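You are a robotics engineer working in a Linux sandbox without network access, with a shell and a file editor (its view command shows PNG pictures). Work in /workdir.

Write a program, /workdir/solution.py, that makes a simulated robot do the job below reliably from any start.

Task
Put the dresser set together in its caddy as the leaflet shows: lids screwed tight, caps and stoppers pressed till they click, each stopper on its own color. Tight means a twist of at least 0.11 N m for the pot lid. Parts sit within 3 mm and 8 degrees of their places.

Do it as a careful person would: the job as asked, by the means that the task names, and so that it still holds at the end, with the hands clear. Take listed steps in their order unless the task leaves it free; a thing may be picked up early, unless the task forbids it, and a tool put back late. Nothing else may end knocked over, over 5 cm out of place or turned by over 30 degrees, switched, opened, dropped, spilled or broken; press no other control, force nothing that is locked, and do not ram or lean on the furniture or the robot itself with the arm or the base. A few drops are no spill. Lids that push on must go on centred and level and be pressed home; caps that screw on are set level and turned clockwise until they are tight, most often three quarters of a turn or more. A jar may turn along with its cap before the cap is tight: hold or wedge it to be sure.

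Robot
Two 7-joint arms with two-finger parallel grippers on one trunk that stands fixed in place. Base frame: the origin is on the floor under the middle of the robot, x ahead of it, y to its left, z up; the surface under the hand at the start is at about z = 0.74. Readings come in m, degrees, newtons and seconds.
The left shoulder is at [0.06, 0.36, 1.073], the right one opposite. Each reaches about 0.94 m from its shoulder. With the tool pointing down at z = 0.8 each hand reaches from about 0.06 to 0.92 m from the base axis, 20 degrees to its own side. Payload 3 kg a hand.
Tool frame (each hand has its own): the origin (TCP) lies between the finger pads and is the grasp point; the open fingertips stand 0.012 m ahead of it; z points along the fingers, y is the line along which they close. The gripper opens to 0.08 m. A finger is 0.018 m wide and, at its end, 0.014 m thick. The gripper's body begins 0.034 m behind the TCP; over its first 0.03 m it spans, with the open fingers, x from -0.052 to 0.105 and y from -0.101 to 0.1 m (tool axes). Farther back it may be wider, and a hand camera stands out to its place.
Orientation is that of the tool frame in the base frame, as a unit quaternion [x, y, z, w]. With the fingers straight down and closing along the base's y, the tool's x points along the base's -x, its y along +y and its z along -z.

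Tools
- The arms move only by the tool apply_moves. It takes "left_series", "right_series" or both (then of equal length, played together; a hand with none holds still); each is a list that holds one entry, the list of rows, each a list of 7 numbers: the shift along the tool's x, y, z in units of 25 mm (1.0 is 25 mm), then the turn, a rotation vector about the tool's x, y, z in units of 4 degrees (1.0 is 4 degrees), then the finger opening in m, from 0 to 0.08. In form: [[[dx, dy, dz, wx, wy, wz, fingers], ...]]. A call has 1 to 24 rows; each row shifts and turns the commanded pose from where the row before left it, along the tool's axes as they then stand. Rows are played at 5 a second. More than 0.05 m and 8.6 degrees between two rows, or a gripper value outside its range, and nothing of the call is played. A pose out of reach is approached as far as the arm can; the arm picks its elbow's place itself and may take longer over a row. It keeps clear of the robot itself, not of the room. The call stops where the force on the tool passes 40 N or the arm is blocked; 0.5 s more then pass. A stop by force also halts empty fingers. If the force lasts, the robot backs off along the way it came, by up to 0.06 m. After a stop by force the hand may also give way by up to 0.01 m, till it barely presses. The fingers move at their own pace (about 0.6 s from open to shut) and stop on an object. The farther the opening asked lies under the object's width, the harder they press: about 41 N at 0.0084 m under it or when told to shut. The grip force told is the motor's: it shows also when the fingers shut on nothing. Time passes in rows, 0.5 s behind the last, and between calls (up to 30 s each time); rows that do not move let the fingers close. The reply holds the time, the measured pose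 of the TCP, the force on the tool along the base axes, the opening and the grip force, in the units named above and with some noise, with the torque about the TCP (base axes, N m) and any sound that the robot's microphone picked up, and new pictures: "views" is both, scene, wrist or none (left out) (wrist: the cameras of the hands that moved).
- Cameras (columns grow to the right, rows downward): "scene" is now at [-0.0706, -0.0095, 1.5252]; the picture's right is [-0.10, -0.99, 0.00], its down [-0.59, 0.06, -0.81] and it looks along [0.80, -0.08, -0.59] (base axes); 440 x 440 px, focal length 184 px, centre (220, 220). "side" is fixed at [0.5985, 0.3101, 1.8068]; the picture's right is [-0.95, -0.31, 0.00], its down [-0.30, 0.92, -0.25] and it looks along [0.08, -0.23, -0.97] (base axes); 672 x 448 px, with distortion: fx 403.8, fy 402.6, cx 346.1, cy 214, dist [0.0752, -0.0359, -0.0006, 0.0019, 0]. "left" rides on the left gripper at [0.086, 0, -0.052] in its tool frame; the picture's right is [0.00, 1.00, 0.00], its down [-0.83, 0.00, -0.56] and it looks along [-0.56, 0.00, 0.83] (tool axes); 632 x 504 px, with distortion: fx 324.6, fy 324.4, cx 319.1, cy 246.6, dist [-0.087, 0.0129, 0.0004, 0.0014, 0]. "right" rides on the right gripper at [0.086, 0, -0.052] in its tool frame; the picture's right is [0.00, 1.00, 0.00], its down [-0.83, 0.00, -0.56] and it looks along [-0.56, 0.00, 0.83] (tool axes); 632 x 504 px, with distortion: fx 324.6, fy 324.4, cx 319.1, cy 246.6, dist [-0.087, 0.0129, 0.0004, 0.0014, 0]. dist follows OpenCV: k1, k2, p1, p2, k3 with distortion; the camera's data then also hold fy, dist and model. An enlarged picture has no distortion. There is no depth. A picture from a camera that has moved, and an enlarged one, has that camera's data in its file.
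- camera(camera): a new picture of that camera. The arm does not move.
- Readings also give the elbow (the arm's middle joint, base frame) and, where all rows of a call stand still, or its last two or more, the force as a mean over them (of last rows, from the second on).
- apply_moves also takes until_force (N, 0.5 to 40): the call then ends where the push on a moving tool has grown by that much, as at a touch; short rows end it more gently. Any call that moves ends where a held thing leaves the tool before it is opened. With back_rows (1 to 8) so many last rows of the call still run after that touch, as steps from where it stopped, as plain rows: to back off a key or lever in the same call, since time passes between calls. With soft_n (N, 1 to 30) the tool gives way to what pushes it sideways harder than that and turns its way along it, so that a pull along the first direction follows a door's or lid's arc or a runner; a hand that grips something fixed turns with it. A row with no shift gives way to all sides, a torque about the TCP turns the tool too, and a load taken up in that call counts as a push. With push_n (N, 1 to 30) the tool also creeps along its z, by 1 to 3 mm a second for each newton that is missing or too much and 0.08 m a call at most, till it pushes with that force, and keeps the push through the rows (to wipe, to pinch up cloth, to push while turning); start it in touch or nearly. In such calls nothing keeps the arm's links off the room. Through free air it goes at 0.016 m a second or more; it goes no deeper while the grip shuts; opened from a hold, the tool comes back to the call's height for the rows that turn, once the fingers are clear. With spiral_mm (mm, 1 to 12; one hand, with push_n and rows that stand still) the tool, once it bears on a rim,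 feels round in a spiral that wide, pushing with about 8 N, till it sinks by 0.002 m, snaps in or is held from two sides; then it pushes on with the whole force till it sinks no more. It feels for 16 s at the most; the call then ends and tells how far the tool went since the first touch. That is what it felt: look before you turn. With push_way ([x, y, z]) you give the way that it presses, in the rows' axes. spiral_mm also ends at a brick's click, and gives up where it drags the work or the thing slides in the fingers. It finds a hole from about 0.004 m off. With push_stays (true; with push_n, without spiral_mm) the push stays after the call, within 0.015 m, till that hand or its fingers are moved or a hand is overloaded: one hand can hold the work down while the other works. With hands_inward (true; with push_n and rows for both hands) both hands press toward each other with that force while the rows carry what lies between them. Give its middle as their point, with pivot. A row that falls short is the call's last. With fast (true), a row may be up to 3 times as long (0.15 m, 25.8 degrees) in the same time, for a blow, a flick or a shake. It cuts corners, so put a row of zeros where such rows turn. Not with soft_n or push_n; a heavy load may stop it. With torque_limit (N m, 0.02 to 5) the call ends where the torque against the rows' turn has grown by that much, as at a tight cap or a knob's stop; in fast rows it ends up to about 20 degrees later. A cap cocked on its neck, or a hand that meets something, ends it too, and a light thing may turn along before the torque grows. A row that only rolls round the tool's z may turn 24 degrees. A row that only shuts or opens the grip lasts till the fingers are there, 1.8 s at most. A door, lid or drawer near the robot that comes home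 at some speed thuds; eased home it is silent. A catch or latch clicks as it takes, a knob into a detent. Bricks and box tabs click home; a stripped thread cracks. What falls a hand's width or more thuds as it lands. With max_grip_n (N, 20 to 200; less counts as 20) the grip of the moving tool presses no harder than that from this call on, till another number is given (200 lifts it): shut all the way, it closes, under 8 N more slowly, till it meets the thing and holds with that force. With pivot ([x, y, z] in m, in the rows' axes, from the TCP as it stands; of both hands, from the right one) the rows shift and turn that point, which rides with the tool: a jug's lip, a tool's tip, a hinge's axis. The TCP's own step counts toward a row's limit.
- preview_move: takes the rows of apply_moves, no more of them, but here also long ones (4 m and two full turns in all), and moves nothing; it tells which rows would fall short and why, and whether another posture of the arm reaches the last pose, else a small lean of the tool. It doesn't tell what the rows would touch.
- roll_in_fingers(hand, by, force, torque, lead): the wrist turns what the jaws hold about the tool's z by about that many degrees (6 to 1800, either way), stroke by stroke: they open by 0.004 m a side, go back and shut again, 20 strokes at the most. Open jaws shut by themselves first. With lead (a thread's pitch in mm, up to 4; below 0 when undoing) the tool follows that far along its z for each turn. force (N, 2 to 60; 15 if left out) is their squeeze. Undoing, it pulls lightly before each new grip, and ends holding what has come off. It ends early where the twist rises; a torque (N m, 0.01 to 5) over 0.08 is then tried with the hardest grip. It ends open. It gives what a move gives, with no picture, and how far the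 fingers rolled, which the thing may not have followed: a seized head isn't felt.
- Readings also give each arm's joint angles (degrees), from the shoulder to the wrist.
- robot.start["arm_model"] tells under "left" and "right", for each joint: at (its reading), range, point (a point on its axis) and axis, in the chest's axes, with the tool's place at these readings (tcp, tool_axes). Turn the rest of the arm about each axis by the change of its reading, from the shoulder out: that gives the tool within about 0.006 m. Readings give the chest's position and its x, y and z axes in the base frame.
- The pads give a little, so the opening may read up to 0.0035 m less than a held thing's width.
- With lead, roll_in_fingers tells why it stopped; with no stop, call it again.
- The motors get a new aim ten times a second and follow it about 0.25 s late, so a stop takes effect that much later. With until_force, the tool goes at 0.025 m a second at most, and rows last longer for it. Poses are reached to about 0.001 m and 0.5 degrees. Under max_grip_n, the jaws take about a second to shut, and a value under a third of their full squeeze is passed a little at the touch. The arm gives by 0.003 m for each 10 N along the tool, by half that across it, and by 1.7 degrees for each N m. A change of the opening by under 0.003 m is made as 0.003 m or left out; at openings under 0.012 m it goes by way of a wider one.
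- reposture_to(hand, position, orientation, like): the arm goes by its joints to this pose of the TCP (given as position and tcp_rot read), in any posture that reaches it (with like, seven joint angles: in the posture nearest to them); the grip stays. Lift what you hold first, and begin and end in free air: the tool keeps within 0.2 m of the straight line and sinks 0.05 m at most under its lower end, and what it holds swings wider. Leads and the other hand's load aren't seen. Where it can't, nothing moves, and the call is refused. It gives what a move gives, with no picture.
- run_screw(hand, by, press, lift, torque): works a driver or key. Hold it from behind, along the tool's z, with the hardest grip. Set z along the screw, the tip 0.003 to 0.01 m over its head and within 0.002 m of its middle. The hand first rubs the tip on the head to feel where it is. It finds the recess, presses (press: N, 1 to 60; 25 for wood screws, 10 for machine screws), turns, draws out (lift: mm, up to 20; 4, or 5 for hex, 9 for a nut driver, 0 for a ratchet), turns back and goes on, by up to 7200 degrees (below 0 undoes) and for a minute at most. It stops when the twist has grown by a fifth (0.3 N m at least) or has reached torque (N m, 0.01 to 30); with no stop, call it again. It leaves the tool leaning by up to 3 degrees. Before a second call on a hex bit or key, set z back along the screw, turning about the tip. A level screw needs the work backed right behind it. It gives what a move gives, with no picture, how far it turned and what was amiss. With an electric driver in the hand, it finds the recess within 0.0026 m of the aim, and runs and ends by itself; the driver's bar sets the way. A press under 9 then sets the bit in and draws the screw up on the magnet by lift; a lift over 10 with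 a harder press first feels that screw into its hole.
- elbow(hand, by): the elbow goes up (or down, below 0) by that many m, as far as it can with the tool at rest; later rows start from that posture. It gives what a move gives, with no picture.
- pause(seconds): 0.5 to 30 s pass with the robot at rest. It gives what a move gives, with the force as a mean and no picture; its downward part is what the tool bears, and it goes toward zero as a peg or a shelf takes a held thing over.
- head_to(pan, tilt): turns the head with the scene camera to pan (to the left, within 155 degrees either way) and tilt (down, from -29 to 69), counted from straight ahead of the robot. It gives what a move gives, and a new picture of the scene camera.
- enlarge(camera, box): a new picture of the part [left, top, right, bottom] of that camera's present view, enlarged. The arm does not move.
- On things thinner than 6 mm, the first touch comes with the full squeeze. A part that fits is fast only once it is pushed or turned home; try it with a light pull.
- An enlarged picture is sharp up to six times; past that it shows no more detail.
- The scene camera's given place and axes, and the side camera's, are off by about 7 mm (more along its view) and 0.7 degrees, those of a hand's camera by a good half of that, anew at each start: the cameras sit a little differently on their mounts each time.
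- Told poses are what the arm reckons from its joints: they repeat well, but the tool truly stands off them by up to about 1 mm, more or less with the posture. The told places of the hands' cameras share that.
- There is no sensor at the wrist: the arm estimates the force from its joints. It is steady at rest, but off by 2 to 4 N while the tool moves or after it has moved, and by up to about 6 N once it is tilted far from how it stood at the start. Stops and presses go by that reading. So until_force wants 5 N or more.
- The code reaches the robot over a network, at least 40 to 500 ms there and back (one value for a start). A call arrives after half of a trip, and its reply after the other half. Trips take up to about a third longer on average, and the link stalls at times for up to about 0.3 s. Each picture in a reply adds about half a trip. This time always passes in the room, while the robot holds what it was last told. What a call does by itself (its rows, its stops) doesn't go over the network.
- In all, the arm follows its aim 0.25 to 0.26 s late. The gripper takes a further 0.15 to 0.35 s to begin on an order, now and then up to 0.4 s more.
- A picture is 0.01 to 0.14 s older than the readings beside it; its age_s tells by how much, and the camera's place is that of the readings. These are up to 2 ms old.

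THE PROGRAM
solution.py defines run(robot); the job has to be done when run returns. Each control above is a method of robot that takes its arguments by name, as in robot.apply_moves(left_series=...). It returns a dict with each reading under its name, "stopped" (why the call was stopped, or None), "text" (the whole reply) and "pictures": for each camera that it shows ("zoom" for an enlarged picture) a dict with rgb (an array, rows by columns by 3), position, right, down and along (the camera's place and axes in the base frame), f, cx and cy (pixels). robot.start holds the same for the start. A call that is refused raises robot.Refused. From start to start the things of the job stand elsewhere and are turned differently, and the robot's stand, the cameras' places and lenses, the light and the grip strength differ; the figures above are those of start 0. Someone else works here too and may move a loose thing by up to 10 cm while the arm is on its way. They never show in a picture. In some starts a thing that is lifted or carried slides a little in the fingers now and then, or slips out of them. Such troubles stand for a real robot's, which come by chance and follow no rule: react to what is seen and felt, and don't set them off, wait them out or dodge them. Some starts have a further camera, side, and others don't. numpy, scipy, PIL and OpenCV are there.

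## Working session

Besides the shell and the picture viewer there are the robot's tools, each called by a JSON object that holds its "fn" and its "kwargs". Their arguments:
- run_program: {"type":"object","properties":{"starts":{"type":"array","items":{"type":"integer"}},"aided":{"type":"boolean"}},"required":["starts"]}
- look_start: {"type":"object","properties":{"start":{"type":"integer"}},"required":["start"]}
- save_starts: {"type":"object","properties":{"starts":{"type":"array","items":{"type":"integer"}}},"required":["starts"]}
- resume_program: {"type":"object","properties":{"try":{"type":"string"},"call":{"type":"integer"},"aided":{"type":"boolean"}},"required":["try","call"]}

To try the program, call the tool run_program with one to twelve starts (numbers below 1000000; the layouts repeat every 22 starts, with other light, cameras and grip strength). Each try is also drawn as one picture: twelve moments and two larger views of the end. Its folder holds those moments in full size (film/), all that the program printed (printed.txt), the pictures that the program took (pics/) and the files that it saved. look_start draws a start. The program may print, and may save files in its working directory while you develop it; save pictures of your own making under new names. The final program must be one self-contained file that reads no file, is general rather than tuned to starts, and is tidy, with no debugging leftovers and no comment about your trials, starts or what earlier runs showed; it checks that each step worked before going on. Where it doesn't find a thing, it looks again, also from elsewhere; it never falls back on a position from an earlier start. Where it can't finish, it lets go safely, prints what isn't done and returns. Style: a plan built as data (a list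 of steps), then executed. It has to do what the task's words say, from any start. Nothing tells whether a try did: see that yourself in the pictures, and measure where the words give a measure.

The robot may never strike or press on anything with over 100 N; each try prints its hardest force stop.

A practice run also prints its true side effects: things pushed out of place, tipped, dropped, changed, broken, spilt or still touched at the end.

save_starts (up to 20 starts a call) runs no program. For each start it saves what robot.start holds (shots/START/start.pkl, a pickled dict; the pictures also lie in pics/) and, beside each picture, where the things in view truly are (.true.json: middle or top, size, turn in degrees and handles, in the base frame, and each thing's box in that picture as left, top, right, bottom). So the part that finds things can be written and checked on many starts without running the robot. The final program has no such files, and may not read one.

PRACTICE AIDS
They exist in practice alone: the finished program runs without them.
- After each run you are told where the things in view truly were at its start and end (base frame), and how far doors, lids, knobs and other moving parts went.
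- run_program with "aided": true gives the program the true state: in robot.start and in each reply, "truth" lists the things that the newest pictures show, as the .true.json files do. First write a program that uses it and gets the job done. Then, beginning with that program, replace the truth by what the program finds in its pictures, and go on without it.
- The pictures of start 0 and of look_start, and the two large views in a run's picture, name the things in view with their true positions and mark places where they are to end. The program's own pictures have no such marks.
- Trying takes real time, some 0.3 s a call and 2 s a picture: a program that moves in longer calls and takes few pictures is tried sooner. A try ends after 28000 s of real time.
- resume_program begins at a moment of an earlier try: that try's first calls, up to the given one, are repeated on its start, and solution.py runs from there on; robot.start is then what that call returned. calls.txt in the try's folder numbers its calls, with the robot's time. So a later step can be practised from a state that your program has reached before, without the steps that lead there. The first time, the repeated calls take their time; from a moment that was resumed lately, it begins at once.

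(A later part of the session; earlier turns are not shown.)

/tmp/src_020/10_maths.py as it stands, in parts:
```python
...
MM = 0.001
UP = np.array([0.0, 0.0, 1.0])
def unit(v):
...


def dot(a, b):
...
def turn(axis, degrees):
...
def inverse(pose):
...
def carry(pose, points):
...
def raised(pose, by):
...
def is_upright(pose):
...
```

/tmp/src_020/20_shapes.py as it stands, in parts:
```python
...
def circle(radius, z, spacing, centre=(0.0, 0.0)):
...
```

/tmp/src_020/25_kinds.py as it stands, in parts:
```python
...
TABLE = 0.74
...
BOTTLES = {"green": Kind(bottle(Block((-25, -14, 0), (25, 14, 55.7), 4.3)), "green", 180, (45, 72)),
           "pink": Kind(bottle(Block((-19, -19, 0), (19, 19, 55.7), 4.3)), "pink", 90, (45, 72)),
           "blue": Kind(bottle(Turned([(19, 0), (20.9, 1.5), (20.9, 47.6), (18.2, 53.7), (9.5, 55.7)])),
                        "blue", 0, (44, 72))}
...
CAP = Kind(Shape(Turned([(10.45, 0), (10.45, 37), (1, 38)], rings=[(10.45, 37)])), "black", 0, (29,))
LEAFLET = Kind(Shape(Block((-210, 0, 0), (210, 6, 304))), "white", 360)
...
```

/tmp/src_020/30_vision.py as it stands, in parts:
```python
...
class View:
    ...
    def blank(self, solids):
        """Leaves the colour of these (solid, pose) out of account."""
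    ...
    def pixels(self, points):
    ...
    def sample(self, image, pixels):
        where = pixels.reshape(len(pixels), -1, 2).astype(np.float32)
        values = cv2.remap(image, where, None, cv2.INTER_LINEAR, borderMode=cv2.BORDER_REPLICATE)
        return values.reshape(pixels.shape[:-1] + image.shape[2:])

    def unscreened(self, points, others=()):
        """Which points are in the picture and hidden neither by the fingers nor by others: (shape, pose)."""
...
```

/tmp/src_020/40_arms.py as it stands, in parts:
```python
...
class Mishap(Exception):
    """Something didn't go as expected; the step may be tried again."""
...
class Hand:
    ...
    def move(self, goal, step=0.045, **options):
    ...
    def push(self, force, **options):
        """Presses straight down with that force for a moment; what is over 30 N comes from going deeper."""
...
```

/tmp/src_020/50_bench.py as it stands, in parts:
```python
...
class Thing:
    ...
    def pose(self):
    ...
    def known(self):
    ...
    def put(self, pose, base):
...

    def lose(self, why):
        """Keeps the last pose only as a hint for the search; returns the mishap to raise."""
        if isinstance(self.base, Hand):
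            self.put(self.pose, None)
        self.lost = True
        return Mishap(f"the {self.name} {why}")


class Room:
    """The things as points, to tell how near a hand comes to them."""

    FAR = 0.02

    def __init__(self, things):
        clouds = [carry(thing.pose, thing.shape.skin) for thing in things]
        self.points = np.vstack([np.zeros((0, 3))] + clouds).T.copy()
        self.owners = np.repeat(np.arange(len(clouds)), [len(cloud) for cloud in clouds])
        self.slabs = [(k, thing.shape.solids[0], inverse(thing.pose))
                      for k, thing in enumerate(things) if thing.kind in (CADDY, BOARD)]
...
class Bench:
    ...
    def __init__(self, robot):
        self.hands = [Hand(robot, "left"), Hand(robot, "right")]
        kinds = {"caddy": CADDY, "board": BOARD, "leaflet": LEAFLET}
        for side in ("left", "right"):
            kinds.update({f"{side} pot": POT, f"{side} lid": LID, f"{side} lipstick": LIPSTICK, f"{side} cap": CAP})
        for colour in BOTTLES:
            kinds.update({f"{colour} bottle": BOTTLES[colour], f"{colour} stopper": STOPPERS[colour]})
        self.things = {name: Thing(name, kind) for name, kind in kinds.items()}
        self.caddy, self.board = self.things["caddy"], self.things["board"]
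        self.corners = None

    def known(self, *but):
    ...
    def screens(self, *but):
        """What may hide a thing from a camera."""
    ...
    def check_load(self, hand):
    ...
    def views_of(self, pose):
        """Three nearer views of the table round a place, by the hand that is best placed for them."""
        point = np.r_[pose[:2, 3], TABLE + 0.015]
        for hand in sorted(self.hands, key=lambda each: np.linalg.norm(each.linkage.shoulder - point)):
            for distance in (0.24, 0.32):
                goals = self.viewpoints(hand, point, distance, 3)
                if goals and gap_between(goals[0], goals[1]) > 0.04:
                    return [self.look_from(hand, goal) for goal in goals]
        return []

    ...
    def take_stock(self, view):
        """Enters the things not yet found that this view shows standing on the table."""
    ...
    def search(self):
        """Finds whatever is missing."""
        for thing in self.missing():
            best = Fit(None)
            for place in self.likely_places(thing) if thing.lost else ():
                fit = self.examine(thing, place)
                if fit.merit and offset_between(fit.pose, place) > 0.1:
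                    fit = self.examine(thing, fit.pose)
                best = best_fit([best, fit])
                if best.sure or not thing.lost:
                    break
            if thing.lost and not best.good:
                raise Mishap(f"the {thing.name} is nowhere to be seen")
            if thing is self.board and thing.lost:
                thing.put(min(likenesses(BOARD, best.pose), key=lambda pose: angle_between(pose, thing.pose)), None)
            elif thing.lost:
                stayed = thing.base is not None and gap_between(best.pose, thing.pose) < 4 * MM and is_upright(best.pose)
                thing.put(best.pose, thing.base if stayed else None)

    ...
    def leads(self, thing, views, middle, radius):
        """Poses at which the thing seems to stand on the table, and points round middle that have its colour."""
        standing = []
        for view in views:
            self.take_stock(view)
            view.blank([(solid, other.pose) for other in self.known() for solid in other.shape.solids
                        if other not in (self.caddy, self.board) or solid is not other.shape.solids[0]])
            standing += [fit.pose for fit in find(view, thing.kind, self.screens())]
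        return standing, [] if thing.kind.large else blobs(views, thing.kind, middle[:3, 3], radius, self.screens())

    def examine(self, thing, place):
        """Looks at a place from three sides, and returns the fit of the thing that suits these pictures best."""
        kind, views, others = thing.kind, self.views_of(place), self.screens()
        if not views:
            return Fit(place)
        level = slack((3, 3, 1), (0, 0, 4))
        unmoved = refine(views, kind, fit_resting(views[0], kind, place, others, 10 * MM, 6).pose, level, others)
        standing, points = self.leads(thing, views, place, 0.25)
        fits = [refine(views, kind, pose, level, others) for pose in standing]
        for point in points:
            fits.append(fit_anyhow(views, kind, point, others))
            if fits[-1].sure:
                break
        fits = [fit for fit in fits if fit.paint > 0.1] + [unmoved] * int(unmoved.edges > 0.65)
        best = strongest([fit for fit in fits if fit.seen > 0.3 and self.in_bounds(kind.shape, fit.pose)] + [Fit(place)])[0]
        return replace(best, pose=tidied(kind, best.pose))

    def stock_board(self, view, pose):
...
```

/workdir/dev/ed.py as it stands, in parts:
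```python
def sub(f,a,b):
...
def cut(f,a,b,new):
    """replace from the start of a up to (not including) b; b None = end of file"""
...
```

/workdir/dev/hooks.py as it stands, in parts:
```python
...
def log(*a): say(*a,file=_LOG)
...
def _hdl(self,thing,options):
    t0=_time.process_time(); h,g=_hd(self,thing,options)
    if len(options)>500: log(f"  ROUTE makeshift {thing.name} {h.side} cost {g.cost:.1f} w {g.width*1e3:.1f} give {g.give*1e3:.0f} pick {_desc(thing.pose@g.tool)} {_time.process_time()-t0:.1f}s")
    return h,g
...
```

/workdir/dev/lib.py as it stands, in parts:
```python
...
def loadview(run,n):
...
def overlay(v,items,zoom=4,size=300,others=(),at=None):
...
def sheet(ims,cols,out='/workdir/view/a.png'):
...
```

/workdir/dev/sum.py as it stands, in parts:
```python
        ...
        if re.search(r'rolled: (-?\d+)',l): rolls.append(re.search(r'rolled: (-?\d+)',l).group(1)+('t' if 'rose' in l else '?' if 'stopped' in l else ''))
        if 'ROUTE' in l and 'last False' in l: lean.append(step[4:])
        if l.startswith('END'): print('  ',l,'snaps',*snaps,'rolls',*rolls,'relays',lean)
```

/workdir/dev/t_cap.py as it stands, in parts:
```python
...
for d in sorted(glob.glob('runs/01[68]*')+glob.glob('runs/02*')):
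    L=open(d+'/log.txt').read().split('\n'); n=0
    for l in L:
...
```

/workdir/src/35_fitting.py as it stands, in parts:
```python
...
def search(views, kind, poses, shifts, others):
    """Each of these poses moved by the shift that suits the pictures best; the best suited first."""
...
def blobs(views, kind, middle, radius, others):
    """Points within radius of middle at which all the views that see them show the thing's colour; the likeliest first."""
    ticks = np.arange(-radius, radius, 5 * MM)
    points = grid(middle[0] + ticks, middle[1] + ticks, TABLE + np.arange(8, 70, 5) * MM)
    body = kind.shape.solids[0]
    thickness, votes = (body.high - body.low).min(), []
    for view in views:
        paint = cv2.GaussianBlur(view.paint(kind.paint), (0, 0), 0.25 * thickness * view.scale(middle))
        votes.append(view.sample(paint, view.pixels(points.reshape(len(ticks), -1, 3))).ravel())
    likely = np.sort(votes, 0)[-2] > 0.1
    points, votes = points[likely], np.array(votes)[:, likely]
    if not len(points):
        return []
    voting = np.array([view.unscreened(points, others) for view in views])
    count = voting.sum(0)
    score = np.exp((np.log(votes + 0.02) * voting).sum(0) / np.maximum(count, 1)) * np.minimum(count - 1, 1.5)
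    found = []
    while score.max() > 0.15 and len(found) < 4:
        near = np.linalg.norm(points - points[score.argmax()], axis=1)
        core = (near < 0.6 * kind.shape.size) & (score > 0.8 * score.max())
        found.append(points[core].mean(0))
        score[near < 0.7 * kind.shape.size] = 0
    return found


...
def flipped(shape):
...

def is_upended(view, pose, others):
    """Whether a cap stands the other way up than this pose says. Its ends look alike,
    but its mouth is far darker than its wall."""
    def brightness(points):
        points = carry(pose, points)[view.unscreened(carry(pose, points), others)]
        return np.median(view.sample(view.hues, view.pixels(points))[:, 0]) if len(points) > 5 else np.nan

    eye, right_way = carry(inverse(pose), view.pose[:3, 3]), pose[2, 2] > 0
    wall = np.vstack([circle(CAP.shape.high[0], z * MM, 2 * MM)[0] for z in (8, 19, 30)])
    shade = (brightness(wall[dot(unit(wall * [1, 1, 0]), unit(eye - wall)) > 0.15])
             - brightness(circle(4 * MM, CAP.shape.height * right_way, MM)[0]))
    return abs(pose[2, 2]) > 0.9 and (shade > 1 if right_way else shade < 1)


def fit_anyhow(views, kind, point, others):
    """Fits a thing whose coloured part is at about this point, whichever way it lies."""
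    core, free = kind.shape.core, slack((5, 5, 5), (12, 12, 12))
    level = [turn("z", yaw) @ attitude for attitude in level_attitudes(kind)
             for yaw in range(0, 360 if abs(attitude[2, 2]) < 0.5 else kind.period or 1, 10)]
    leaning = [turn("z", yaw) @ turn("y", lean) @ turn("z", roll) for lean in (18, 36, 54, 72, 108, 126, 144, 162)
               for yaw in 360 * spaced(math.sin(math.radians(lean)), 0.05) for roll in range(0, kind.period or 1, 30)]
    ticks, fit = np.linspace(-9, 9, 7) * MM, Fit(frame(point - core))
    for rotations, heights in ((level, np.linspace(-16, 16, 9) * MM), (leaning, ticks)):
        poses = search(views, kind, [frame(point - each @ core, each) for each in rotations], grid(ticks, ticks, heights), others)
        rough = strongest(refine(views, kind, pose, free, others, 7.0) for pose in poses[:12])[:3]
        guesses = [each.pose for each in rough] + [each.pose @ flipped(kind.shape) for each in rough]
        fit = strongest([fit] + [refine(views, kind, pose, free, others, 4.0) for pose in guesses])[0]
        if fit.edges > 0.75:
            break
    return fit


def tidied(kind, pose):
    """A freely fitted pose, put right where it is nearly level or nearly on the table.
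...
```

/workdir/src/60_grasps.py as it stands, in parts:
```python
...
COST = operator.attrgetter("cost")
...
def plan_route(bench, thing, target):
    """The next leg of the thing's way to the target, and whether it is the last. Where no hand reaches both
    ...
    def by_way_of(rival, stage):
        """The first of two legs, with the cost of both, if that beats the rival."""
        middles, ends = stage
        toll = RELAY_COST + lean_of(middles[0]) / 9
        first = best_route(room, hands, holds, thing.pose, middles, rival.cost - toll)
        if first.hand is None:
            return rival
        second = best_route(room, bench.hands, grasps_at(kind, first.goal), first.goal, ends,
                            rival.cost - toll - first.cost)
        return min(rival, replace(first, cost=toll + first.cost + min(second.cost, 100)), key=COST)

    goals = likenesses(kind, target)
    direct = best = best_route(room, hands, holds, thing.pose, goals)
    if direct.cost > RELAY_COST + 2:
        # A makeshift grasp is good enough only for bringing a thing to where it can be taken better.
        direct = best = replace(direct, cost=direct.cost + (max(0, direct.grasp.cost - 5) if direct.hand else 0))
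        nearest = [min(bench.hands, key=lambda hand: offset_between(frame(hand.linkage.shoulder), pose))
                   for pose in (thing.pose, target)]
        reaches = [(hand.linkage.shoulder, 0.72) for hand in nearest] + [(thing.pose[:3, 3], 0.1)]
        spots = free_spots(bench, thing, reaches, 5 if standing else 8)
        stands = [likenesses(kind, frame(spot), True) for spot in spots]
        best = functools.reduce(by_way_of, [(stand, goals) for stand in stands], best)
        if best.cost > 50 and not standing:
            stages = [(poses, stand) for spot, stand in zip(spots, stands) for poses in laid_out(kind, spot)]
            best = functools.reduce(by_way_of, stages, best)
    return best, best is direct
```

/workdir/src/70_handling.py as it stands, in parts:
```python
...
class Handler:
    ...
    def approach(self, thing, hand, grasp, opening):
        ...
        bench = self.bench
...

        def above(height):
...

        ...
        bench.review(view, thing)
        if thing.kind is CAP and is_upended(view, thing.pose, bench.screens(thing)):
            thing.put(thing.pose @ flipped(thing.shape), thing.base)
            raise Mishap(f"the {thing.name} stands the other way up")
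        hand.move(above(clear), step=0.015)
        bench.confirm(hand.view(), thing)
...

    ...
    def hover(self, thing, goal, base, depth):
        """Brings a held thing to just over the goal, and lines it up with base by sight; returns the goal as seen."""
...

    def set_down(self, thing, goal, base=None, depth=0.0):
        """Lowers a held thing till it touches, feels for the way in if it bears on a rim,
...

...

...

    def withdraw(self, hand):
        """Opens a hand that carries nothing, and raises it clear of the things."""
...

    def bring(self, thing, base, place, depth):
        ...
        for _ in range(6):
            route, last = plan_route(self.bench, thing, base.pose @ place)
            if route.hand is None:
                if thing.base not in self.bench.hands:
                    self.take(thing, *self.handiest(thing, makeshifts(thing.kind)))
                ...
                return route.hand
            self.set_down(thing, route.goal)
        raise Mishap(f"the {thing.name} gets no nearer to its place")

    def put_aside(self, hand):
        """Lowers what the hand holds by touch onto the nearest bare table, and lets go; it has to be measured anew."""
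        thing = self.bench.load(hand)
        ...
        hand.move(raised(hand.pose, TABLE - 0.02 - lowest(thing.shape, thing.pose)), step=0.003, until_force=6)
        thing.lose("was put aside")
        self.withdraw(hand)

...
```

View /workdir/view/a.png

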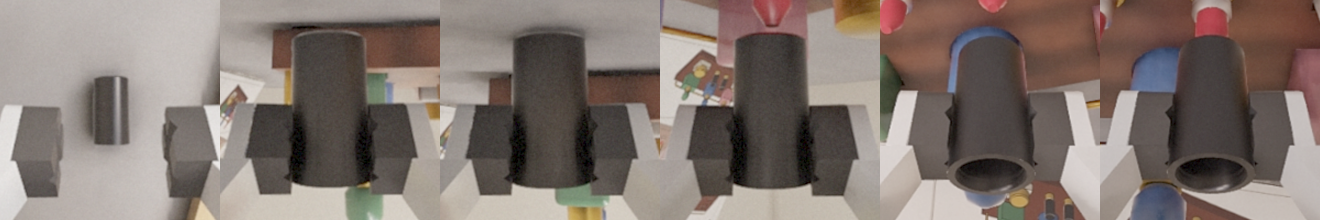

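```bash
cd /workdir && cat > /tmp/e4.py <<'EOF'
exec(open('/workdir/dev/ed.py').read())
sub('70_handling.py','''        if thing.kind is CAP and is_upended(view, thing.pose, bench.screens(thing)):
            thing.put(thing.pose @ flipped(thing.shape), thing.base)
            raise Mishap(f"the {thing.name} stands the other way up")
''','')
cut('35_fitting.py','def is_upended','def fit_anyhow','''def cap_way_up(views, pose, others):
    """The pose of a cap, turned over if it stands the other way up. Its two ends have the same outline,
    but its mouth is far darker than its wall."""
    if abs(pose[2, 2]) < 0.9:
        return pose
    upright_pose = pose if pose[2, 2] > 0 else pose @ flipped(CAP.shape)
    wall = np.vstack([circle(CAP.shape.high[0], z * MM, 2 * MM)[0] for z in (8, 19, 30)])
    top, shades = circle(4 * MM, CAP.shape.height, MM)[0], ([], [])
    for view in views:
        eye = carry(inverse(upright_pose), view.pose[:3, 3])
        for shade, points in zip(shades, (wall[dot(unit(wall * [1, 1, 0]), unit(eye - wall)) > 0.15], top)):
            points = carry(upright_pose, points)
            shade += list(view.sample(view.hues, view.pixels(points[view.unscreened(points, others)]))[:, 0])
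    if not all(shades):
        return pose
    return upright_pose @ flipped(CAP.shape) if np.median(shades[0]) - np.median(shades[1]) > 1 else upright_pose


''')
sub('30_vision.py','''        where = pixels.reshape(len(pixels), -1, 2).astype(np.float32)
''','''        if not len(pixels):
            return np.zeros(pixels.shape[:-1] + image.shape[2:])
        where = pixels.reshape(len(pixels), -1, 2).astype(np.float32)
''')
sub('50_bench.py','''        return replace(best, pose=tidied(kind, best.pose))
''','''        return replace(best, pose=tidied(kind, cap_way_up(views, best.pose, others) if kind is CAP else best.pose))
''')
sub('50_bench.py','''        standing = []
        for view in views:
            self.take_stock(view)
            view.blank([(solid, other.pose) for other in self.known() for solid in other.shape.solids
                        if other not in (self.caddy, self.board) or solid is not other.shape.solids[0]])
''','''        standing, paint = [], thing.kind.paint
        for view in views:
            self.take_stock(view)
            # Gold, white and black show up on many things; the bottles' colours only on their like and the leaflet.
            alike = [other for other in self.known() if paint not in BOTTLES or other.kind.paint == paint or other.kind is LEAFLET]
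            view.blank([(solid, other.pose) for other in alike for solid in other.shape.solids
                        if other not in (self.caddy, self.board) or solid is not other.shape.solids[0]])
''')
sub('35_fitting.py','TABLE + np.arange(8, 70, 5) * MM','TABLE + np.arange(8, 90, 5) * MM')
sub('50_bench.py','''        """Three nearer views of the table round a place, by the hand that is best placed for them."""
        point = np.r_[pose[:2, 3], TABLE + 0.015]
        for hand in sorted(self.hands, key=lambda each: np.linalg.norm(each.linkage.shoulder - point)):
            for distance in (0.24, 0.32):
''','''        """Three nearer views of the table round a place, by the hand that is best placed for them;
        after a search in vain they are taken from elsewhere."""
        aside = turn("z", 137 * self.vain_searches) @ (0.03 if self.vain_searches else 0, 0, 0)
        point = np.r_[pose[:2, 3], TABLE + 0.015] + aside
        for hand in sorted(self.hands, key=lambda each: np.linalg.norm(each.linkage.shoulder - point)):
            for distance in ((0.24, 0.2, 0.28)[self.vain_searches % 3], 0.32):
''')
sub('50_bench.py','''        self.corners = None
''','''        self.corners, self.vain_searches = None, 0
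''')
sub('50_bench.py','''                raise Mishap(f"the {thing.name} is nowhere to be seen")
            if thing is self.board''','''                self.vain_searches += 1
                raise Mishap(f"the {thing.name} is nowhere to be seen")
            self.vain_searches = 0
            if thing is self.board''')
sub('60_grasps.py','''        return min(rival, replace(first, cost=toll + first.cost + min(second.cost, 100)), key=COST)
''','''        # Standing on the table is a gain even if the way on from there isn't clear yet.
        onward = min(second.cost, 100) if is_upright(first.goal) else second.cost
        return min(rival, replace(first, cost=toll + first.cost + onward), key=COST)
''')
sub('60_grasps.py','''        reaches = [(hand.linkage.shoulder, 0.72) for hand in nearest] + [(thing.pose[:3, 3], 0.1)]
''','''        reaches = [(hand.linkage.shoulder, 0.72) for hand in nearest] + [(thing.pose[:3, 3], 0.1 if standing else 0.3)]
''')
cut('70_handling.py','    def set_down','    def withdraw','''    def set_down(self, thing, goal, base=None, depth=5 * MM):
        """Lowers a held thing till it touches, feels for the way in if it bears on a rim,
        and lets go if it has got to the goal."""
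        hand, target = thing.base, self.hover(thing, goal, base, depth)
        leeway = (7 if base is None else 3) * MM

        def height():
            self.bench.check_load(hand)
            return thing.pose[2, 3] - target[2, 3]

        hand.move(raised(target, -leeway) @ inverse(thing.local), step=0.002, until_force=6)
        for feeling in ({}, {"spiral_mm": 3}):
            if base is not None and height() > leeway:
                hand.push(8, **feeling)
                hand.move(raised(hand.pose, -max(height() + leeway, MM)), step=0.002, until_force=6)
        if height() > leeway:
            raise Mishap(f"the {thing.name} stuck on its way down")
        thing.put(target, base)
        self.withdraw(hand)

''')
sub('70_handling.py','''            route, last = plan_route(self.bench, thing, base.pose @ place)
''','''            route, last = plan_route(self.bench, thing, base.pose @ place)
            fallen = not is_upright(thing.pose)
''')
sub('70_handling.py','''            self.set_down(thing, route.goal)
''','''            self.set_down(thing, route.goal)
            if fallen and is_upright(route.goal):
                thing.lose("was stood up")
                self.bench.search()
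''')
EOF
python /tmp/e4.py && python dev/t_any.py "022_start18:88:blue stopper" "022_start18:99:blue stopper" "021_start9:187:left cap" "021_start9:173:left cap" "021_start18:68:green stopper" "021_start18:79:blue stopper" "021_start9:115:pink stopper"  "021_start9:76:green stopper" "018_start0:20:left pot" 2>&1 | tail -12; python dev/t_any.py "016_start16:116,117,118:left cap"; FALL=0.35 timeout 400 python dev/t_plan.py 3 18 12 | cut -c1-150
```

```text
022_start18:88:blue stopper (746.6,-139.5,797.6|146.4,9.9) seen 1.00 edges 0.71 paint 0.62 ev 126 7.6s
022_start18:99:blue stopper (742.3,-136.9,796.3|-40.1,0.0) seen 1.00 edges 0.81 paint 0.60 ev 81 3.1s
021_start9:187:left cap (643.6,-41.4,778.0|90.0,180.0) seen 1.00 edges 0.87 paint 0.65 ev 180 23.3s
021_start9:173:left cap (712.7,-179.1,750.1|0.1,90.0) seen 1.00 edges 0.90 paint 0.71 ev 135 3.4s
021_start18:68:green stopper (712.2,-282.8,767.9|-8.6,90.0) seen 0.93 edges 0.81 paint 0.53 ev 105 3.4s
021_start18:79:blue stopper (754.0,-104.2,774.2|31.3,90.0) seen 1.00 edges 0.69 paint 0.55 ev 77 6.7s
021_start9:115:pink stopper (706.8,-57.4,774.3|-163.1,90.0) seen 1.00 edges 0.86 paint 0.53 ev 127 3.1s
021_start9:76:green stopper (807.8,-122.8,763.4|-170.9,0.0) seen 0.80 edges 0.96 paint 0.40 ev 122 3.3s
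018_start0:20:left pot (688.1,151.3,740.0|-4.3,0.0) seen 0.52 edges 0.72 paint 0.49 ev 95 43.0s
016_start16:116,117,118:left cap (727.4,51.0,774.2|0.0,0.0) seen 0.42 edges 0.83 paint 0.79 ev 100 0.8s
3 left pot (716.4,154.1,762.0|-60.0,90.0)   L0>0=34[90] L52>38=20 L0=5g2 6s
3 left lid (788.2,-30.5,784.8|-141.1,90.0) caddy  L38>52=20s10 1s
3 blue bottle (844.4,378.9,760.7|-146.2,90.0)   L0>0=34[90] L52>38=19 R26=3 7s
3 pink bottle (859.0,205.8,759.0|-43.7,90.0)   L52>52=38[90] L52>38=19 L26=3 5s
3 blue stopper (770.9,-53.9,774.0|-52.1,90.0) caddy  R38>38=48g2[90] L52>38=21 R26=3 7s
3 left lipstick (776.3,-92.8,772.6|92.6,90.0) caddy  FAIL 2s
3 right lipstick (741.5,-232.3,765.6|-121.9,90.0) board  R52>38=29 R0=7 4s
3 left cap (758.1,-193.1,750.1|-153.6,90.0)   R0>0=43[90] L52>38=20 L14=1 14s
3 right cap (732.5,-217.7,750.1|121.9,90.0)   R38>38=46[90] R52>38=20 R14=1 11s
18 left lid (734.8,-48.7,784.8|11.2,90.0) caddy  L38>38=38[90] L52>38=15 11s
18 green stopper (802.6,-205.2,779.7|-169.8,180.0)   FAIL 7s
12 right lid (805.7,-287.9,761.3|169.8,90.0)   R0>0=38[90] R45>45=16 14s
12 blue bottle (901.6,249.3,760.7|-26.0,90.0)   L38>38=43[90] L52>38=18 R14=2 4s
12 blue stopper (730.5,-192.7,750.5|-39.9,90.0)   FAIL 1s
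```

```bash
cd /workdir && cat > /tmp/e5.py <<'EOF'
exec(open('/workdir/dev/ed.py').read())
cut('50_bench.py','    def lose(self, why):','''

class Room''','''    def forget(self):
        """Keeps the last pose only as a hint for the search."""
        if isinstance(self.base, Hand):
            self.put(self.pose, None)
        self.lost = True

    def lose(self, why):
        """Forgets the pose; returns the mishap to raise."""
        self.forget()
        return Mishap(f"the {self.name} {why}")
''')
sub('70_handling.py','thing.lose("was stood up")','thing.forget()')
sub('70_handling.py','thing.lose("was put aside")','thing.forget()')
EOF
python /tmp/e5.py; sed -i "s/^_SEED,_P=.*/_SEED,_P=3,0.35/; s/^_ONLY=.*/_ONLY=None/; s/^TRIES=6/TRIES=8/" dev/drops.py && python dev/build.py dev/hooks.py dev/drops.py && rm -rf /tmp/src_022 && cp -r src /tmp/src_022
```

```text
1968 lines
```

{"fn": "run_program", "kwargs": {"starts": [6,10,13], "aided": true}}

```text
start 6: the program ran to its end; ended at 1765 s after 576 calls; force stops 0; side effects: none; picture: runs/023_start6/film.png
truly, at the start (base frame, m): dresser caddy middle [0.737, -0.034, 0.764], turned -65.0 degrees; scent bottle middle [0.755, 0.232, 0.775], turned -111.0 degrees; scent bottle middle [0.758, 0.297, 0.775], turned -94.0 degrees; scent bottle middle [0.837, 0.189, 0.775], turned -127.0 degrees; cream pot middle [0.583, 0.182, 0.76], turned -104.0 degrees; open lipstick middle [0.642, -0.267, 0.773], turned -66.0 degrees; cream pot middle [0.666, 0.375, 0.76], turned -76.0 degrees; open lipstick middle [0.659, -0.307, 0.773], turned -66.0 degrees; bottle stopper middle [0.633, -0.397, 0.765], turned -66.0 degrees; bottle stopper middle [0.593, -0.306, 0.765], turned -66.0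 degrees; bottle stopper middle [0.613, -0.351, 0.765], turned -66.0 degrees; pot lid middle [0.869, -0.259, 0.748], turned -113.0 degrees; lipstick cap middle [0.677, -0.348, 0.763], turned -66.0 degrees; pot lid middle [0.812, -0.352, 0.748], turned -101.0 degrees; lipstick cap middle [0.695, -0.388, 0.763], turned -66.0 degrees; stopper board middle [0.641, -0.339, 0.748], turned -66.0 degrees
truly, at the end (base frame, m): dresser caddy middle [0.76, -0.036, 0.764], turned -79.0 degrees; scent bottle middle [0.777, 0.054, 0.783], turned -80.0 degrees; scent bottle middle [0.793, -0.029, 0.783], turned 157.0 degrees; scent bottle middle [0.808, -0.113, 0.783], turned -80.0 degrees; cream pot middle [0.742, -0.132, 0.768], turned -168.0 degrees; open lipstick middle [0.721, -0.02, 0.777], turned -94.0 degrees; cream pot middle [0.707, 0.047, 0.768], turned -79.0 degrees; open lipstick middle [0.729, -0.064, 0.777], turned -65.0 degrees; bottle stopper middle [0.777, 0.054, 0.828], turned 69.0 degrees; bottle stopper middle [0.793, -0.029, 0.828], turned 39.0 degrees; bottle stopper middle [0.808, -0.113, 0.828], turned -5.0 degrees; pot lid middle [0.707, 0.047, 0.787], turned 32.0 degrees; lipstick cap middle [0.721, -0.02, 0.795], turned -33.0 degrees; pot lid middle [0.742, -0.132, 0.787], turned -105.0 degrees; lipstick cap middle [0.586, -0.189, 0.751], turned -60.0 degrees; stopper board middle [0.64, -0.339, 0.748], turned -66.0 degrees
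GAVE UP right cap the right cap can't be brought to its place

start 10: the program ran to its end; ended at 2559 s after 786 calls; force stops 0; side effects: ds cover1 is still touched; picture: runs/023_start10/film.png
truly, at the start (base frame, m): dresser caddy middle [0.757, -0.006, 0.764], turned -108.0 degrees; scent bottle middle [0.817, 0.302, 0.775], turned -66.0 degrees; scent bottle middle [0.761, 0.418, 0.775], turned -85.0 degrees; scent bottle middle [0.745, 0.214, 0.775], turned -100.0 degrees; cream pot middle [0.656, 0.202, 0.76], turned -75.0 degrees; open lipstick middle [0.682, -0.239, 0.773], turned -59.0 degrees; cream pot middle [0.603, 0.304, 0.76], turned -101.0 degrees; open lipstick middle [0.705, -0.276, 0.773], turned -59.0 degrees; bottle stopper middle [0.69, -0.369, 0.765], turned -59.0 degrees; bottle stopper middle [0.639, -0.283, 0.765], turned -59.0 degrees; bottle stopper middle [0.664, -0.326, 0.765], turned -59.0 degrees; pot lid middle [0.862, -0.204, 0.748], turned -75.0 degrees; lipstick cap middle [0.727, -0.314, 0.763], turned -59.0 degrees; pot lid middle [0.871, -0.333, 0.748], turned -128.0 degrees; lipstick cap middle [0.75, -0.352, 0.763], turned -59.0 degrees; stopper board middle [0.69, -0.311, 0.748], turned -59.0 degrees
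truly, at the end (base frame, m): dresser caddy middle [0.746, -0.005, 0.764], turned -114.0 degrees; scent bottle middle [0.812, 0.059, 0.783], turned -115.0 degrees; scent bottle middle [0.777, -0.018, 0.783], turned -80.0 degrees; scent bottle middle [0.742, -0.096, 0.783], turned -114.0 degrees; cream pot middle [0.752, 0.093, 0.768], turned 156.0 degrees; open lipstick middle [0.723, 0.029, 0.777], turned -40.0 degrees; cream pot middle [0.676, -0.075, 0.768], turned -115.0 degrees; open lipstick middle [0.705, -0.011, 0.777], turned 167.0 degrees; bottle stopper middle [0.772, -0.073, 0.777], turned 21.0 degrees; bottle stopper middle [0.777, -0.018, 0.828], turned -10.0 degrees; bottle stopper middle [0.742, -0.096, 0.828], turned 81.0 degrees; pot lid middle [0.752, 0.093, 0.787], turned 126.0 degrees; lipstick cap middle [0.705, -0.011, 0.795], turned -28.0 degrees; pot lid middle [0.676, -0.075, 0.787], turned 28.0 degrees; lipstick cap middle [0.399, -0.533, 0.99], turned -90.0 degrees; stopper board middle [0.69, -0.31, 0.748], turned -59.0 degrees
GAVE UP pink stopper the pink stopper is out of the hands' reach
GAVE UP left cap the left cap is out of the hands' reach

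start 13: the program ran to its end; ended at 2677 s after 752 calls; force stops 0; side effects: ds cover1 on the floor; ds stopper blue broken; picture: runs/023_start13/film.png
truly, at the start (base frame, m): dresser caddy middle [0.789, -0.038, 0.764], turned -100.0 degrees; scent bottle middle [0.768, 0.315, 0.775], turned -103.0 degrees; scent bottle middle [0.914, 0.361, 0.775], turned -98.0 degrees; scent bottle middle [0.828, 0.216, 0.775], turned -109.0 degrees; cream pot middle [0.585, 0.172, 0.76], turned -76.0 degrees; open lipstick middle [0.697, -0.236, 0.773], turned -75.0 degrees; cream pot middle [0.577, 0.311, 0.76], turned -81.0 degrees; open lipstick middle [0.709, -0.279, 0.773], turned -75.0 degrees; bottle stopper middle [0.669, -0.364, 0.765], turned -75.0 degrees; bottle stopper middle [0.643, -0.267, 0.765], turned -75.0 degrees; bottle stopper middle [0.656, -0.316, 0.765], turned -75.0 degrees; pot lid middle [0.886, -0.256, 0.748], turned -56.0 degrees; lipstick cap middle [0.72, -0.321, 0.763], turned -75.0 degrees; pot lid middle [0.836, -0.337, 0.748], turned -84.0 degrees; lipstick cap middle [0.732, -0.364, 0.763], turned -75.0 degrees
truly, at the end (base frame, m): dresser caddy middle [0.787, -0.038, 0.764], turned -102.0 degrees; scent bottle middle [0.836, 0.038, 0.783], turned 169.0 degrees; scent bottle middle [0.82, -0.044, 0.783], turned -124.0 degrees; scent bottle middle [0.803, -0.127, 0.783], turned 79.0 degrees; cream pot middle [0.734, -0.121, 0.768], turned -103.0 degrees; open lipstick middle [0.756, -0.009, 0.777], turned -57.0 degrees; cream pot middle [0.77, 0.059, 0.768], turned -11.0 degrees; open lipstick middle [0.748, -0.052, 0.777], turned -166.0 degrees; bottle stopper middle [0.836, 0.038, 0.828],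 turned 122.0 degrees; bottle stopper middle [-11.049, 8.556, -59.994], turned 26.0 degrees; bottle stopper middle [0.803, -0.127, 0.828], turned -55.0 degrees; pot lid middle [0.77, 0.059, 0.787], turned 128.0 degrees; lipstick cap middle [0.756, -0.009, 0.795], turned -26.0 degrees; pot lid middle [0.734, -0.121, 0.787], turned 114.0 degrees; lipstick cap middle [0.396, -1.117, 0.011], turned 2.0 degrees; stopper board middle [0.685, -0.308, 0.748], turned -75.0 degrees
GAVE UP blue stopper the blue stopper is nowhere to be seen
GAVE UP right cap the right cap is out of the hands' reach
```

```bash
cd /workdir && cat > dev/brief.py <<'EOF'
import sys,glob,re,os
# brief.py RUN [part]: compact story of a run
for d in sorted(glob.glob(f'/workdir/runs/{sys.argv[1]}*')):
    print('##',os.path.basename(d)); step=''; rows={}
    r3=lambda s:'('+','.join(str(round(float(x))) for x in re.split('[,|]',s))+')'
    for l in open(d+'/log.txt'):
        if l.startswith('====='): step=l[6:].split(' [')[0].split(' ',1)[1]
        o=None
        if 'FORCED' in l: o='DROP'
        elif 'MISHAP' in l: m=re.search(r'v(\d+) (.*)',l); o=f"!v{m.group(1)} "+m.group(2).replace('the '+step+' ','')[:42]
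        elif 'EXAMINE' in l: m=re.search(r'EXAMINE (.*) v(\d+) .*-> \((.*)\) seen (\S+) edges (\S+) paint (\S+)',l); o=f"x{m.group(2)}"+('' if m.group(1)==step else f'[{m.group(1)}]')+(f"{r3(m.group(3))}e{m.group(5)[1:]}" if float(m.group(4)) else '-')
        elif 'makeshift' in l: o='MAKESHIFT'
        elif 'ROUTE' in l and 'none' in l: o='noroute'
        elif 'last False' in l: o='leg'+re.search(r'cost (\d+)',l).group(1)+('' if l.split('goal')[1].split(')')[0].endswith(',0.0') else 'lay')
        elif 'heard' in l and 'snap' not in l: o=l[l.index('heard')+7:][:5]
        elif 'GAVE' in l: o='GAVE UP'
        if o and not (o.startswith('!') and 'slipped' in o and rows.get(step,[''])[-1] in('DROP','thud\'')): rows.setdefault(step,[]).append(o)
    for k,v in rows.items():
        if len(sys.argv)<3 or sys.argv[2] in k: print('  ',k+':',' '.join(v)[:int(os.environ.get('W',700))])
EOF
python dev/brief.py 023
```

```text
## 023_start10
   left pot: DROP x17(706,141,762,20,90)e.92 leg20 x24(608,14,740,90,0)e.82
   green bottle: DROP x57(737,52,777,-18,90)e.75 leg37lay leg17 x68(592,23,740,-15,0)e.86
   green stopper: DROP x88(670,-291,767,93,90)e.76 noroute MAKESHIFT !v92 can't be brought to its place x93(798,-280,750,0,90)e.85 leg40lay leg18 x104(607,47,787,-59,180)e.59 leg44lay !v109 isn't seen between the fingers x110(582,214,750,0,90)e.87 leg18 x117(592,-1,740,0,0)e.79
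   pink stopper: DROP x138- x149(776,-94,775,-83,90)e.85 noroute !v151 is out of the hands' reach x152(776,-94,775,0,90)e.74 x163(776,-94,775,109,90)e.84 noroute !v165 is out of the hands' reach x166(775,-94,775,0,90)e.80 noroute !v168 is out of the hands' reach x169(777,-91,786,-73,116)e.87 noroute !v171 is out of the hands' reach x172(777,-91,786,-73,116)e.90 noroute !v174 is out of the hands' reach x175(777,-91,786,-72,116)e.87 noroute !v177 is out of the hands' reach x178(777,-91,785,-73,113)e.88 noroute !v180 is out of the hands' reach GAVE UP
   right lipstick: thud' DROP x188(693,-12,772,-56,90)e.57 x199(693,-12,772,84,90)e.58 noroute MAKESHIFT !v203 can't be brought to its place x204(591,63,749,-124,90)e.76 leg42lay leg27 x215(608,134,740,0,0)e.91
   left cap: thud' DROP x227(523,132,748,58,55)e.56 x230(294,129,838,89,90)e.44 !v233 isn't where it was x234(417,-72,852,127,134)e.68 x237(264,-46,778,-26,112)e.34 x248- x251- x251(545,49,781,-22,146)e.52 x254(413,52,809,23,15)e.48 !v257 isn't where it was x258(378,198,830,66,100)e.43 x261(241,133,843,44,137)e.36 x272(835,101,750,-20,90)e.74 noroute !v274 is out of the hands' reach x275(833,100,750,174,90)e.73 noroute !v277 is out of the hands' reach x278(834,102,750,-10,90)e.72 noroute !v280 is out of the hands' reach x281- x292(863,88,750,2,90)e.76 noroute !v294 is out of the hands' reach x295- x306(521,165,740,0,0)e.42 x309(291,166,835,90,90)e.41 x312(857,91,750,174,90)e.69 noroute !v314 is out of th
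   right cap: !v319 isn't in its place !v322 isn't in its place !v325 isn't in its place x326(724,-47,763,-89,0)e.81 x329(723,-48,763,92,0)e.77
## 023_start13
   green bottle: leg6
   blue stopper: DROP x75(767,-92,764,-64,14)e.61 leg19 crash x82- !v92 is nowhere to be seen x93- !v103 is nowhere to be seen x104- !v114 is nowhere to be seen x115- !v125 is nowhere to be seen x126- !v136 is nowhere to be seen x137- !v147 is nowhere to be seen x148- !v158 is nowhere to be seen GAVE UP
   pink stopper: DROP x161(730,-170,750,-94,90)e.81 leg42lay
   right lipstick: DROP x184(776,-216,749,165,90)e.65 x187(774,-216,749,0,90)e.65 noroute MAKESHIFT !v191 slipped out of the fingers !v191 can't be brought to its place x192(776,-180,749,-14,90)e.72 noroute MAKESHIFT !v196 can't be brought to its place x197(811,-230,749,-169,90)e.63 leg42lay leg26 x208(637,-51,740,0,0)e.84
   right cap: !v230 isn't in its place !v233 isn't in its place !v236 isn't in its place x237(553,132,831,-178,90)e.45 x240(396,107,813,25,107)e.33 thud, x251(523,-146,750,92,90)e.41 x254(414,-96,756,-39,18)e.38 x257- x260- x263- x266- !v265 is nowhere to be seen x266(812,-96,778,-131,122)e.60 x269- x280- x283- x286- !v285 is nowhere to be seen x286(481,-59,776,-32,130)e.45 x289(363,-57,795,-88,142)e.43 x300- x303(771,98,750,-10,90)e.67 noroute !v305 is out of the hands' reach x306- x317(525,-138,750,-90,90)e.47 x320(415,-91,756,-38,17)e.40 x323- x326- x329- !v328 is nowhere to be seen x329- x340- x343(851,75,740,0,0)e.41 x346(861,88,750,-180,90)e.78 noroute !v348 is out of the hands' reach GAVE UP
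## 023_start6
   right pot: DROP x26(722,-90,762,32,0)e.69
   right lid: DROP x44(776,-221,757,88,180)e.86 leg47lay !v61 the caddy isn't where it was x62[caddy](755,-36,740,-75,0)e.82 !v67 isn't in its place x68(743,-133,778,0,0)e.78 !v73 isn't in its place x74(742,-133,778,0,0)e.74
   green bottle: leg9
   pink bottle: !v94 isn't where it was x95(789,166,740,-22,0)e.91
   blue stopper: DROP x115(743,-94,764,157,0)e.74
   right cap: DROP x156(530,-112,765,-32,24)e.34 x159(394,-87,839,-50,152)e.38 x170- x173(818,100,740,0,0)e.51 x176(823,-308,750,-97,90)e.82 leg41lay leg19 x187(785,-421,778,163,180)e.93 leg44lay !v192 can't be set down as it is held noroute !v192 can't be brought to its place x193(559,-198,750,-180,90)e.95 leg20 x200(746,-260,778,-158,180)e.90 leg44lay !v205 can't be set down as it is held noroute !v205 can't be brought to its place x206(570,-197,750,132,90)e.90 leg19 x213(746,-260,778,-174,180)e.92 leg44lay !v218 can't be set down as it is held x219(571,-200,750,-151,90)e.93 leg19 x226(746,-262,778,90,180)e.92 leg44lay !v231 can't be set down as it is held noroute !v231 can't be brought to its place GAV
```

```bash
cd /workdir && awk '/===== set right cap/{f=1} f' runs/023_start13/log.txt | sed 's/ el \[[^]]*\]//; s/ T\[[^]]*\]e-1//' | cut -c1-175 | grep -v "follow caddy\|    view " | sed -n '1,44p'; cat > /tmp/v.py <<'EOF'
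exec(open('/workdir/dev/lib.py').read())
ims=[]
for run,n in (('023_start13',229),('023_start13',230),('023_start13',231),('023_start13',233),('023_start13',236),('023_start10',319)):
    v=loadview(run,n); im=overlay(v,[],0.62,220,at=carry(v.tool,(0,0,0.012))); im=(255*(im/255.)**0.7).astype('uint8'); ims.append(im)
sheet(ims,6)
EOF
python /tmp/v.py
```

```text
===== set right cap [532] t=1599.5
  ROUTE right cap right cost 0.6 h 29 w 20.9 pick (731.2,-363.3,773.4|105.7,180.0) place (747.1,-52.0,807.0|123.7,180.0) goal (747.1,-52.0,778.0|-56.3,0.0) last True 0.0s
    [533] t=1602.8 right (729.7,-363.6,874.9|105.4,180.0) F[-0.9 -0.3  0.5] g29.0/0.1 j7 91.0 []
      follow board d=[-0.43  0.07  0.22] -> (684.1,-307.8,740.6|-74.3,0.0) seen 0.60 edges 1.00 paint 0.81
      follow right cap d=[-0.05  0.25  0.  ] -> (730.8,-363.0,744.6|-74.3,0.0) seen 0.67 edges 0.86 paint 0.73
    [534] t=1604.9 right (730.8,-362.5,802.8|105.8,179.8) F[-0.7 -0.8  1.1] g29.0/0.1 j7 92.3 []
    [535] t=1605.8 right (730.8,-362.4,803.1|105.8,179.8) F[-0.5 -0.8  1.2] g29.0/0.0 j7 92.4 []
      follow board d=[ 0.31 -0.    0.12] -> (684.4,-307.8,740.7|-74.3,0.0) seen 0.57 edges 1.00 paint 0.67
      follow right cap d=[ 0.02 -0.08  0.  ] -> (731.1,-363.1,744.7|-74.3,0.0) seen 0.67 edges 0.85 paint 0.67
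    [536] t=1608.1 right (731.0,-362.4,773.4|105.8,179.8) F[ 0.3 -0.4  1.1] g29.0/0.1 j7 93.5 []
    [537] t=1609.9 right (731.0,-362.5,773.5|105.8,179.8) F[ 0.4 -0.5  1.2] g20.8/20.6 j7 93.5 []
    [538] t=1611.2 right (730.6,-362.3,793.8|105.8,179.8) F[ 1.7 -1.5  0.4] g20.8/19.9 j7 92.9 []
    [539] t=1615.0 right (747.8,-51.7,861.1|123.7,179.7) F[-1.4 -0.8  0.7] g20.8/20.2 j7 95.4 []
      held d=[ 0.14 -0.08 -0.22] rot=[-0.31 -0.08 -0.  ] -> (748.1,-52.1,832.6|-56.5,0.3) seen 0.59 edges 0.88 paint 0.95 
      follow right lipstick d=[ 0.78 -0.59  0.  ] -> (747.1,-51.9,748.4|-71.2,0.0) seen 0.74 edges 0.84 paint 0.23
    [540] t=1617.1 right (747.7,-51.5,840.7|124.2,179.7) F[-1.5 -1.1  0.9] g20.8/20.3 j7 94.8 []
    [541] t=1618.1 right (747.9,-51.7,841.1|124.1,179.7) F[-1.4 -1.   0.9] g20.8/20.6 j7 94.8 []
      held d=[ 0.13 -0.15 -0.21] rot=[-0.35 -0.06  0.  ] -> (747.9,-52.1,812.6|-56.0,0.1) seen 0.60 edges 0.94 paint 0.90 
      follow right lipstick d=[-0.19 -0.01  0.  ] -> (747.6,-52.5,748.3|-71.2,0.0) seen 0.62 edges 0.84 paint 0.20
    [542] t=1623.1 right (747.4,-51.1,806.7|124.0,179.6) F[ 0.1 -1.7  2.2] g20.8/19.9 j7 94.8 ['stopped in row 19 (right hand): UF']
  LOWERED right cap d=[-0.24  1.02 -0.13] F=[ 0.1 -1.7  2.2] touch
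    [543] t=1624.4 right (747.5,-52.0,806.8|124.1,179.7) F[-0.5 -0.8  2. ] g28.8/0.0 j7 94.8 []
    [544] t=1626.0 right (746.8,-51.8,861.9|124.1,179.7) F[ 0.3 -1.2  0.7] g28.8/0.0 j7 94.1 []
    [545] t=1627.0 right (746.9,-51.9,861.6|124.0,179.6) F[ 0.3 -1.2  0.6] g28.8/0.1 j7 94.1 []
      follow right lipstick unseen
  MISHAP [545] v230 the right cap isn't in its place
  HEIGHT right cap (0.1,-0.8,27.4|14.9,0.0) seen 0.87 edges 0.30 paint 0.10
    [546] t=1628.9 right (746.9,-51.8,861.6|124.0,179.6) F[ 0.1 -1.2  0.7] g20.8/20.2 j7 94.1 []
    [547] t=1630.5 right (747.1,-52.1,916.2|124.0,179.6) F[-0.9 -0.4  0.1] g20.8/19.9 j7 93.1 []
===== set right cap [547] t=1630.5
  ROUTE right cap right cost 0.1 h 29 w 20.8 pick (747.1,-52.1,916.2|124.0,179.6) place (746.9,-52.2,807.0|124.0,179.8) goal (747.2,-52.6,778.3|-56.2,0.0) last True 0.0s
    [548] t=1632.0 right (746.5,-52.0,861.2|123.8,179.5) F[ 1.  -1.2 -0.5] g20.8/19.8 j7 95.2 []
      held d=[ 0.14 -0.05 -0.26] rot=[-0.28 -0.04 -0.  ] -> (747.0,-52.4,832.7|-56.4,0.6) seen 0.59 edges 0.90 paint 0.91 
      follow right lipstick d=[0.04 0.88 0.  ] -> (747.2,-51.8,747.9|-71.2,0.0) seen 0.74 edges 0.80 paint 0.21
    [549] t=1634.3 right (747.3,-51.5,840.0|123.8,179.9) F[-0.7 -1.2  0.5] g20.8/20.0 j7 94.9 []
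    [550] t=1635.2 right (747.3,-51.5,839.6|123.8,179.9) F[-0.8 -1.   0.4] g20.8/19.9 j7 94.9 []
      held d=[ 0.12 -0.11 -0.23] rot=[-0.39 -0.01  0.  ] -> (747.4,-51.9,811.1|-56.4,0.1) seen 0.59 edges 0.94 paint 0.88 
      follow right lipstick d=[-0.19 -0.09  0.  ] -> (747.5,-51.7,748.0|-71.2,0.0) seen 0.62 edges 0.87 paint 0.19
    [551] t=1640.3 right (747.5,-51.5,806.6|124.3,179.9) F[-0.7 -1.5  2.3] g20.8/20.1 j7 94.4 ['stopped in row 19 (right hand): UF']
  LOWERED right cap d=[ 0.24 -0.26  0.04] F=[-0.7 -1.5  2.3] touch
    [552] t=1642.0 right (747.6,-51.4,806.7|124.3,179.9) F[-0.2 -1.3  2.2] g28.8/0.0 j7 94.4 []
    [553] t=1643.6 right (747.1,-51.7,861.0|124.3,179.9) F[ 0.3 -0.6  1.1] g28.8/0.1 j7 93.7 []
    [554] t=1644.5 right (747.1,-51.4,861.0|124.3,179.9) F[ 0.1 -0.5  1.4] g28.8/0.1 j7 93.7 []
      follow right lipstick unseen
```

View /workdir/view/a.png

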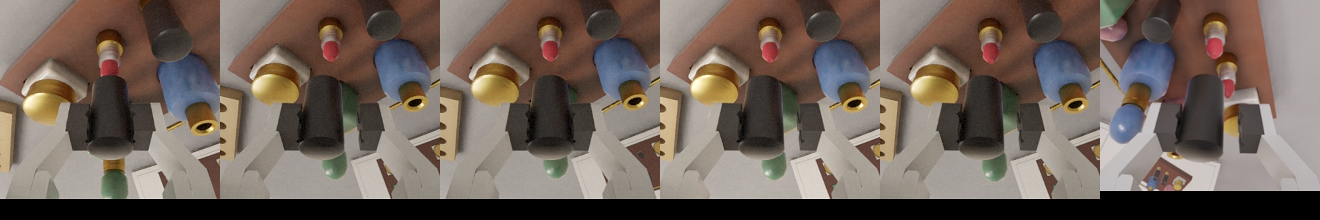

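```bash
cd /workdir && python - <<'EOF'
import glob,re
n=0
for f in sorted(glob.glob('runs/*/log.txt')):
    txt=open(f).read()
    for blk in re.split(r'(?m)^===== ',txt)[1:]:
        if not re.match(r'set \w+ cap',blk) or 'LOWERED' not in blk: continue
        n+=1
        r=re.search(r'ROUTE.* h (\d+).*pick \(.*\|([^,]*),([^)]*)\) place \(.*?\|([^,]*),',blk); h=re.findall(r'held d=\[([^\]]*)\]',blk); g=re.findall(r' g(\d+\.\d)/([\d.]+)',blk)
        g=[x for x in g if float(x[1])>10]
        bad="isn't in its place" in blk or "isn't seen" in blk
        if bad or n%6==0: print('BAD' if bad else '   ',f[5:-8],blk[4:13],r and r.groups(),h[-1:],g[:1],g[-1:])
print(n)
EOF
cat > /tmp/v.py <<'EOF'
exec(open('/workdir/dev/lib.py').read())
ims=[]
for run,n in (('023_start13',229),('023_start13',230),('023_start10',319)):
    v=loadview(run,n); im=overlay(v,[],1.7,400,at=carry(v.tool,(0,0,0.004))); im=(255*(im/255.)**0.55).astype('uint8'); ims.append(im)
sheet(ims,3)
EOF
python /tmp/v.py
```

```text
BAD 012_start2 right cap ('29', '-155.9', '180.0', '-114.5') ['-0.05 -0.02  0.07'] [('0.0', '33.2')] [('20.1', '44.1')]
    012_start5 right cap ('29', '-143.2', '180.0', '-93.7') ['-0.05 -0.01  0.03'] [('0.0', '32.4')] [('21.0', '42.6')]
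    016_start15 right cap ('29', '-143.0', '180.0', '-124.3') [' 0.05 -0.21 -0.38'] [('20.1', '18.1')] [('20.1', '18.0')]
    016_start19 right cap ('29', '148.0', '180.0', '-82.1') [' 0.18 -0.03 -0.49'] [('21.0', '19.7')] [('21.0', '20.2')]
    020_start5 left cap  ('29', '127.0', '180.0', '174.6') [' 0.09 -0.   -0.1 '] [('21.0', '16.6')] [('21.0', '16.6')]
    022_start18 left cap  ('20', '96.8', '169.4', '60.0') [' 2.03 -0.15 -1.34'] [('19.9', '17.8')] [('19.9', '19.0')]
    022_start9 right cap ('29', '-92.2', '180.0', '-86.9') [' 0.14  0.12 -0.42'] [('20.7', '18.1')] [('20.7', '18.0')]
BAD 023_start10 right cap ('29', '-149.3', '180.0', '-129.3') [' 0.17 -0.2   0.07'] [('20.3', '19.9')] [('20.6', '20.4')]
BAD 023_start10 right cap ('29', '-129.4', '179.9', '-129.4') [' 0.13  0.09 -0.13'] [('20.6', '19.8')] [('20.6', '20.9')]
BAD 023_start10 right cap ('29', '-129.4', '179.4', '-129.4') [' 0.16  0.08 -0.14'] [('20.6', '20.4')] [('20.6', '20.0')]
BAD 023_start13 right cap ('29', '105.7', '180.0', '123.7') [' 0.13 -0.15 -0.21'] [('20.8', '20.6')] [('20.8', '19.9')]
BAD 023_start13 right cap ('29', '124.0', '179.6', '124.0') [' 0.12 -0.11 -0.23'] [('20.8', '19.8')] [('20.8', '20.0')]
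BAD 023_start13 right cap ('29', '124.3', '179.9', '123.9') [' 0.18 -0.11 -0.31'] [('20.8', '19.3')] [('20.8', '19.5')]
    023_start6 right cap ('30', '-150.8', '128.0', '-75.0') [' 1.31  0.03 -1.62'] [('20.0', '19.6')] [('20.2', '17.9')]
55
```

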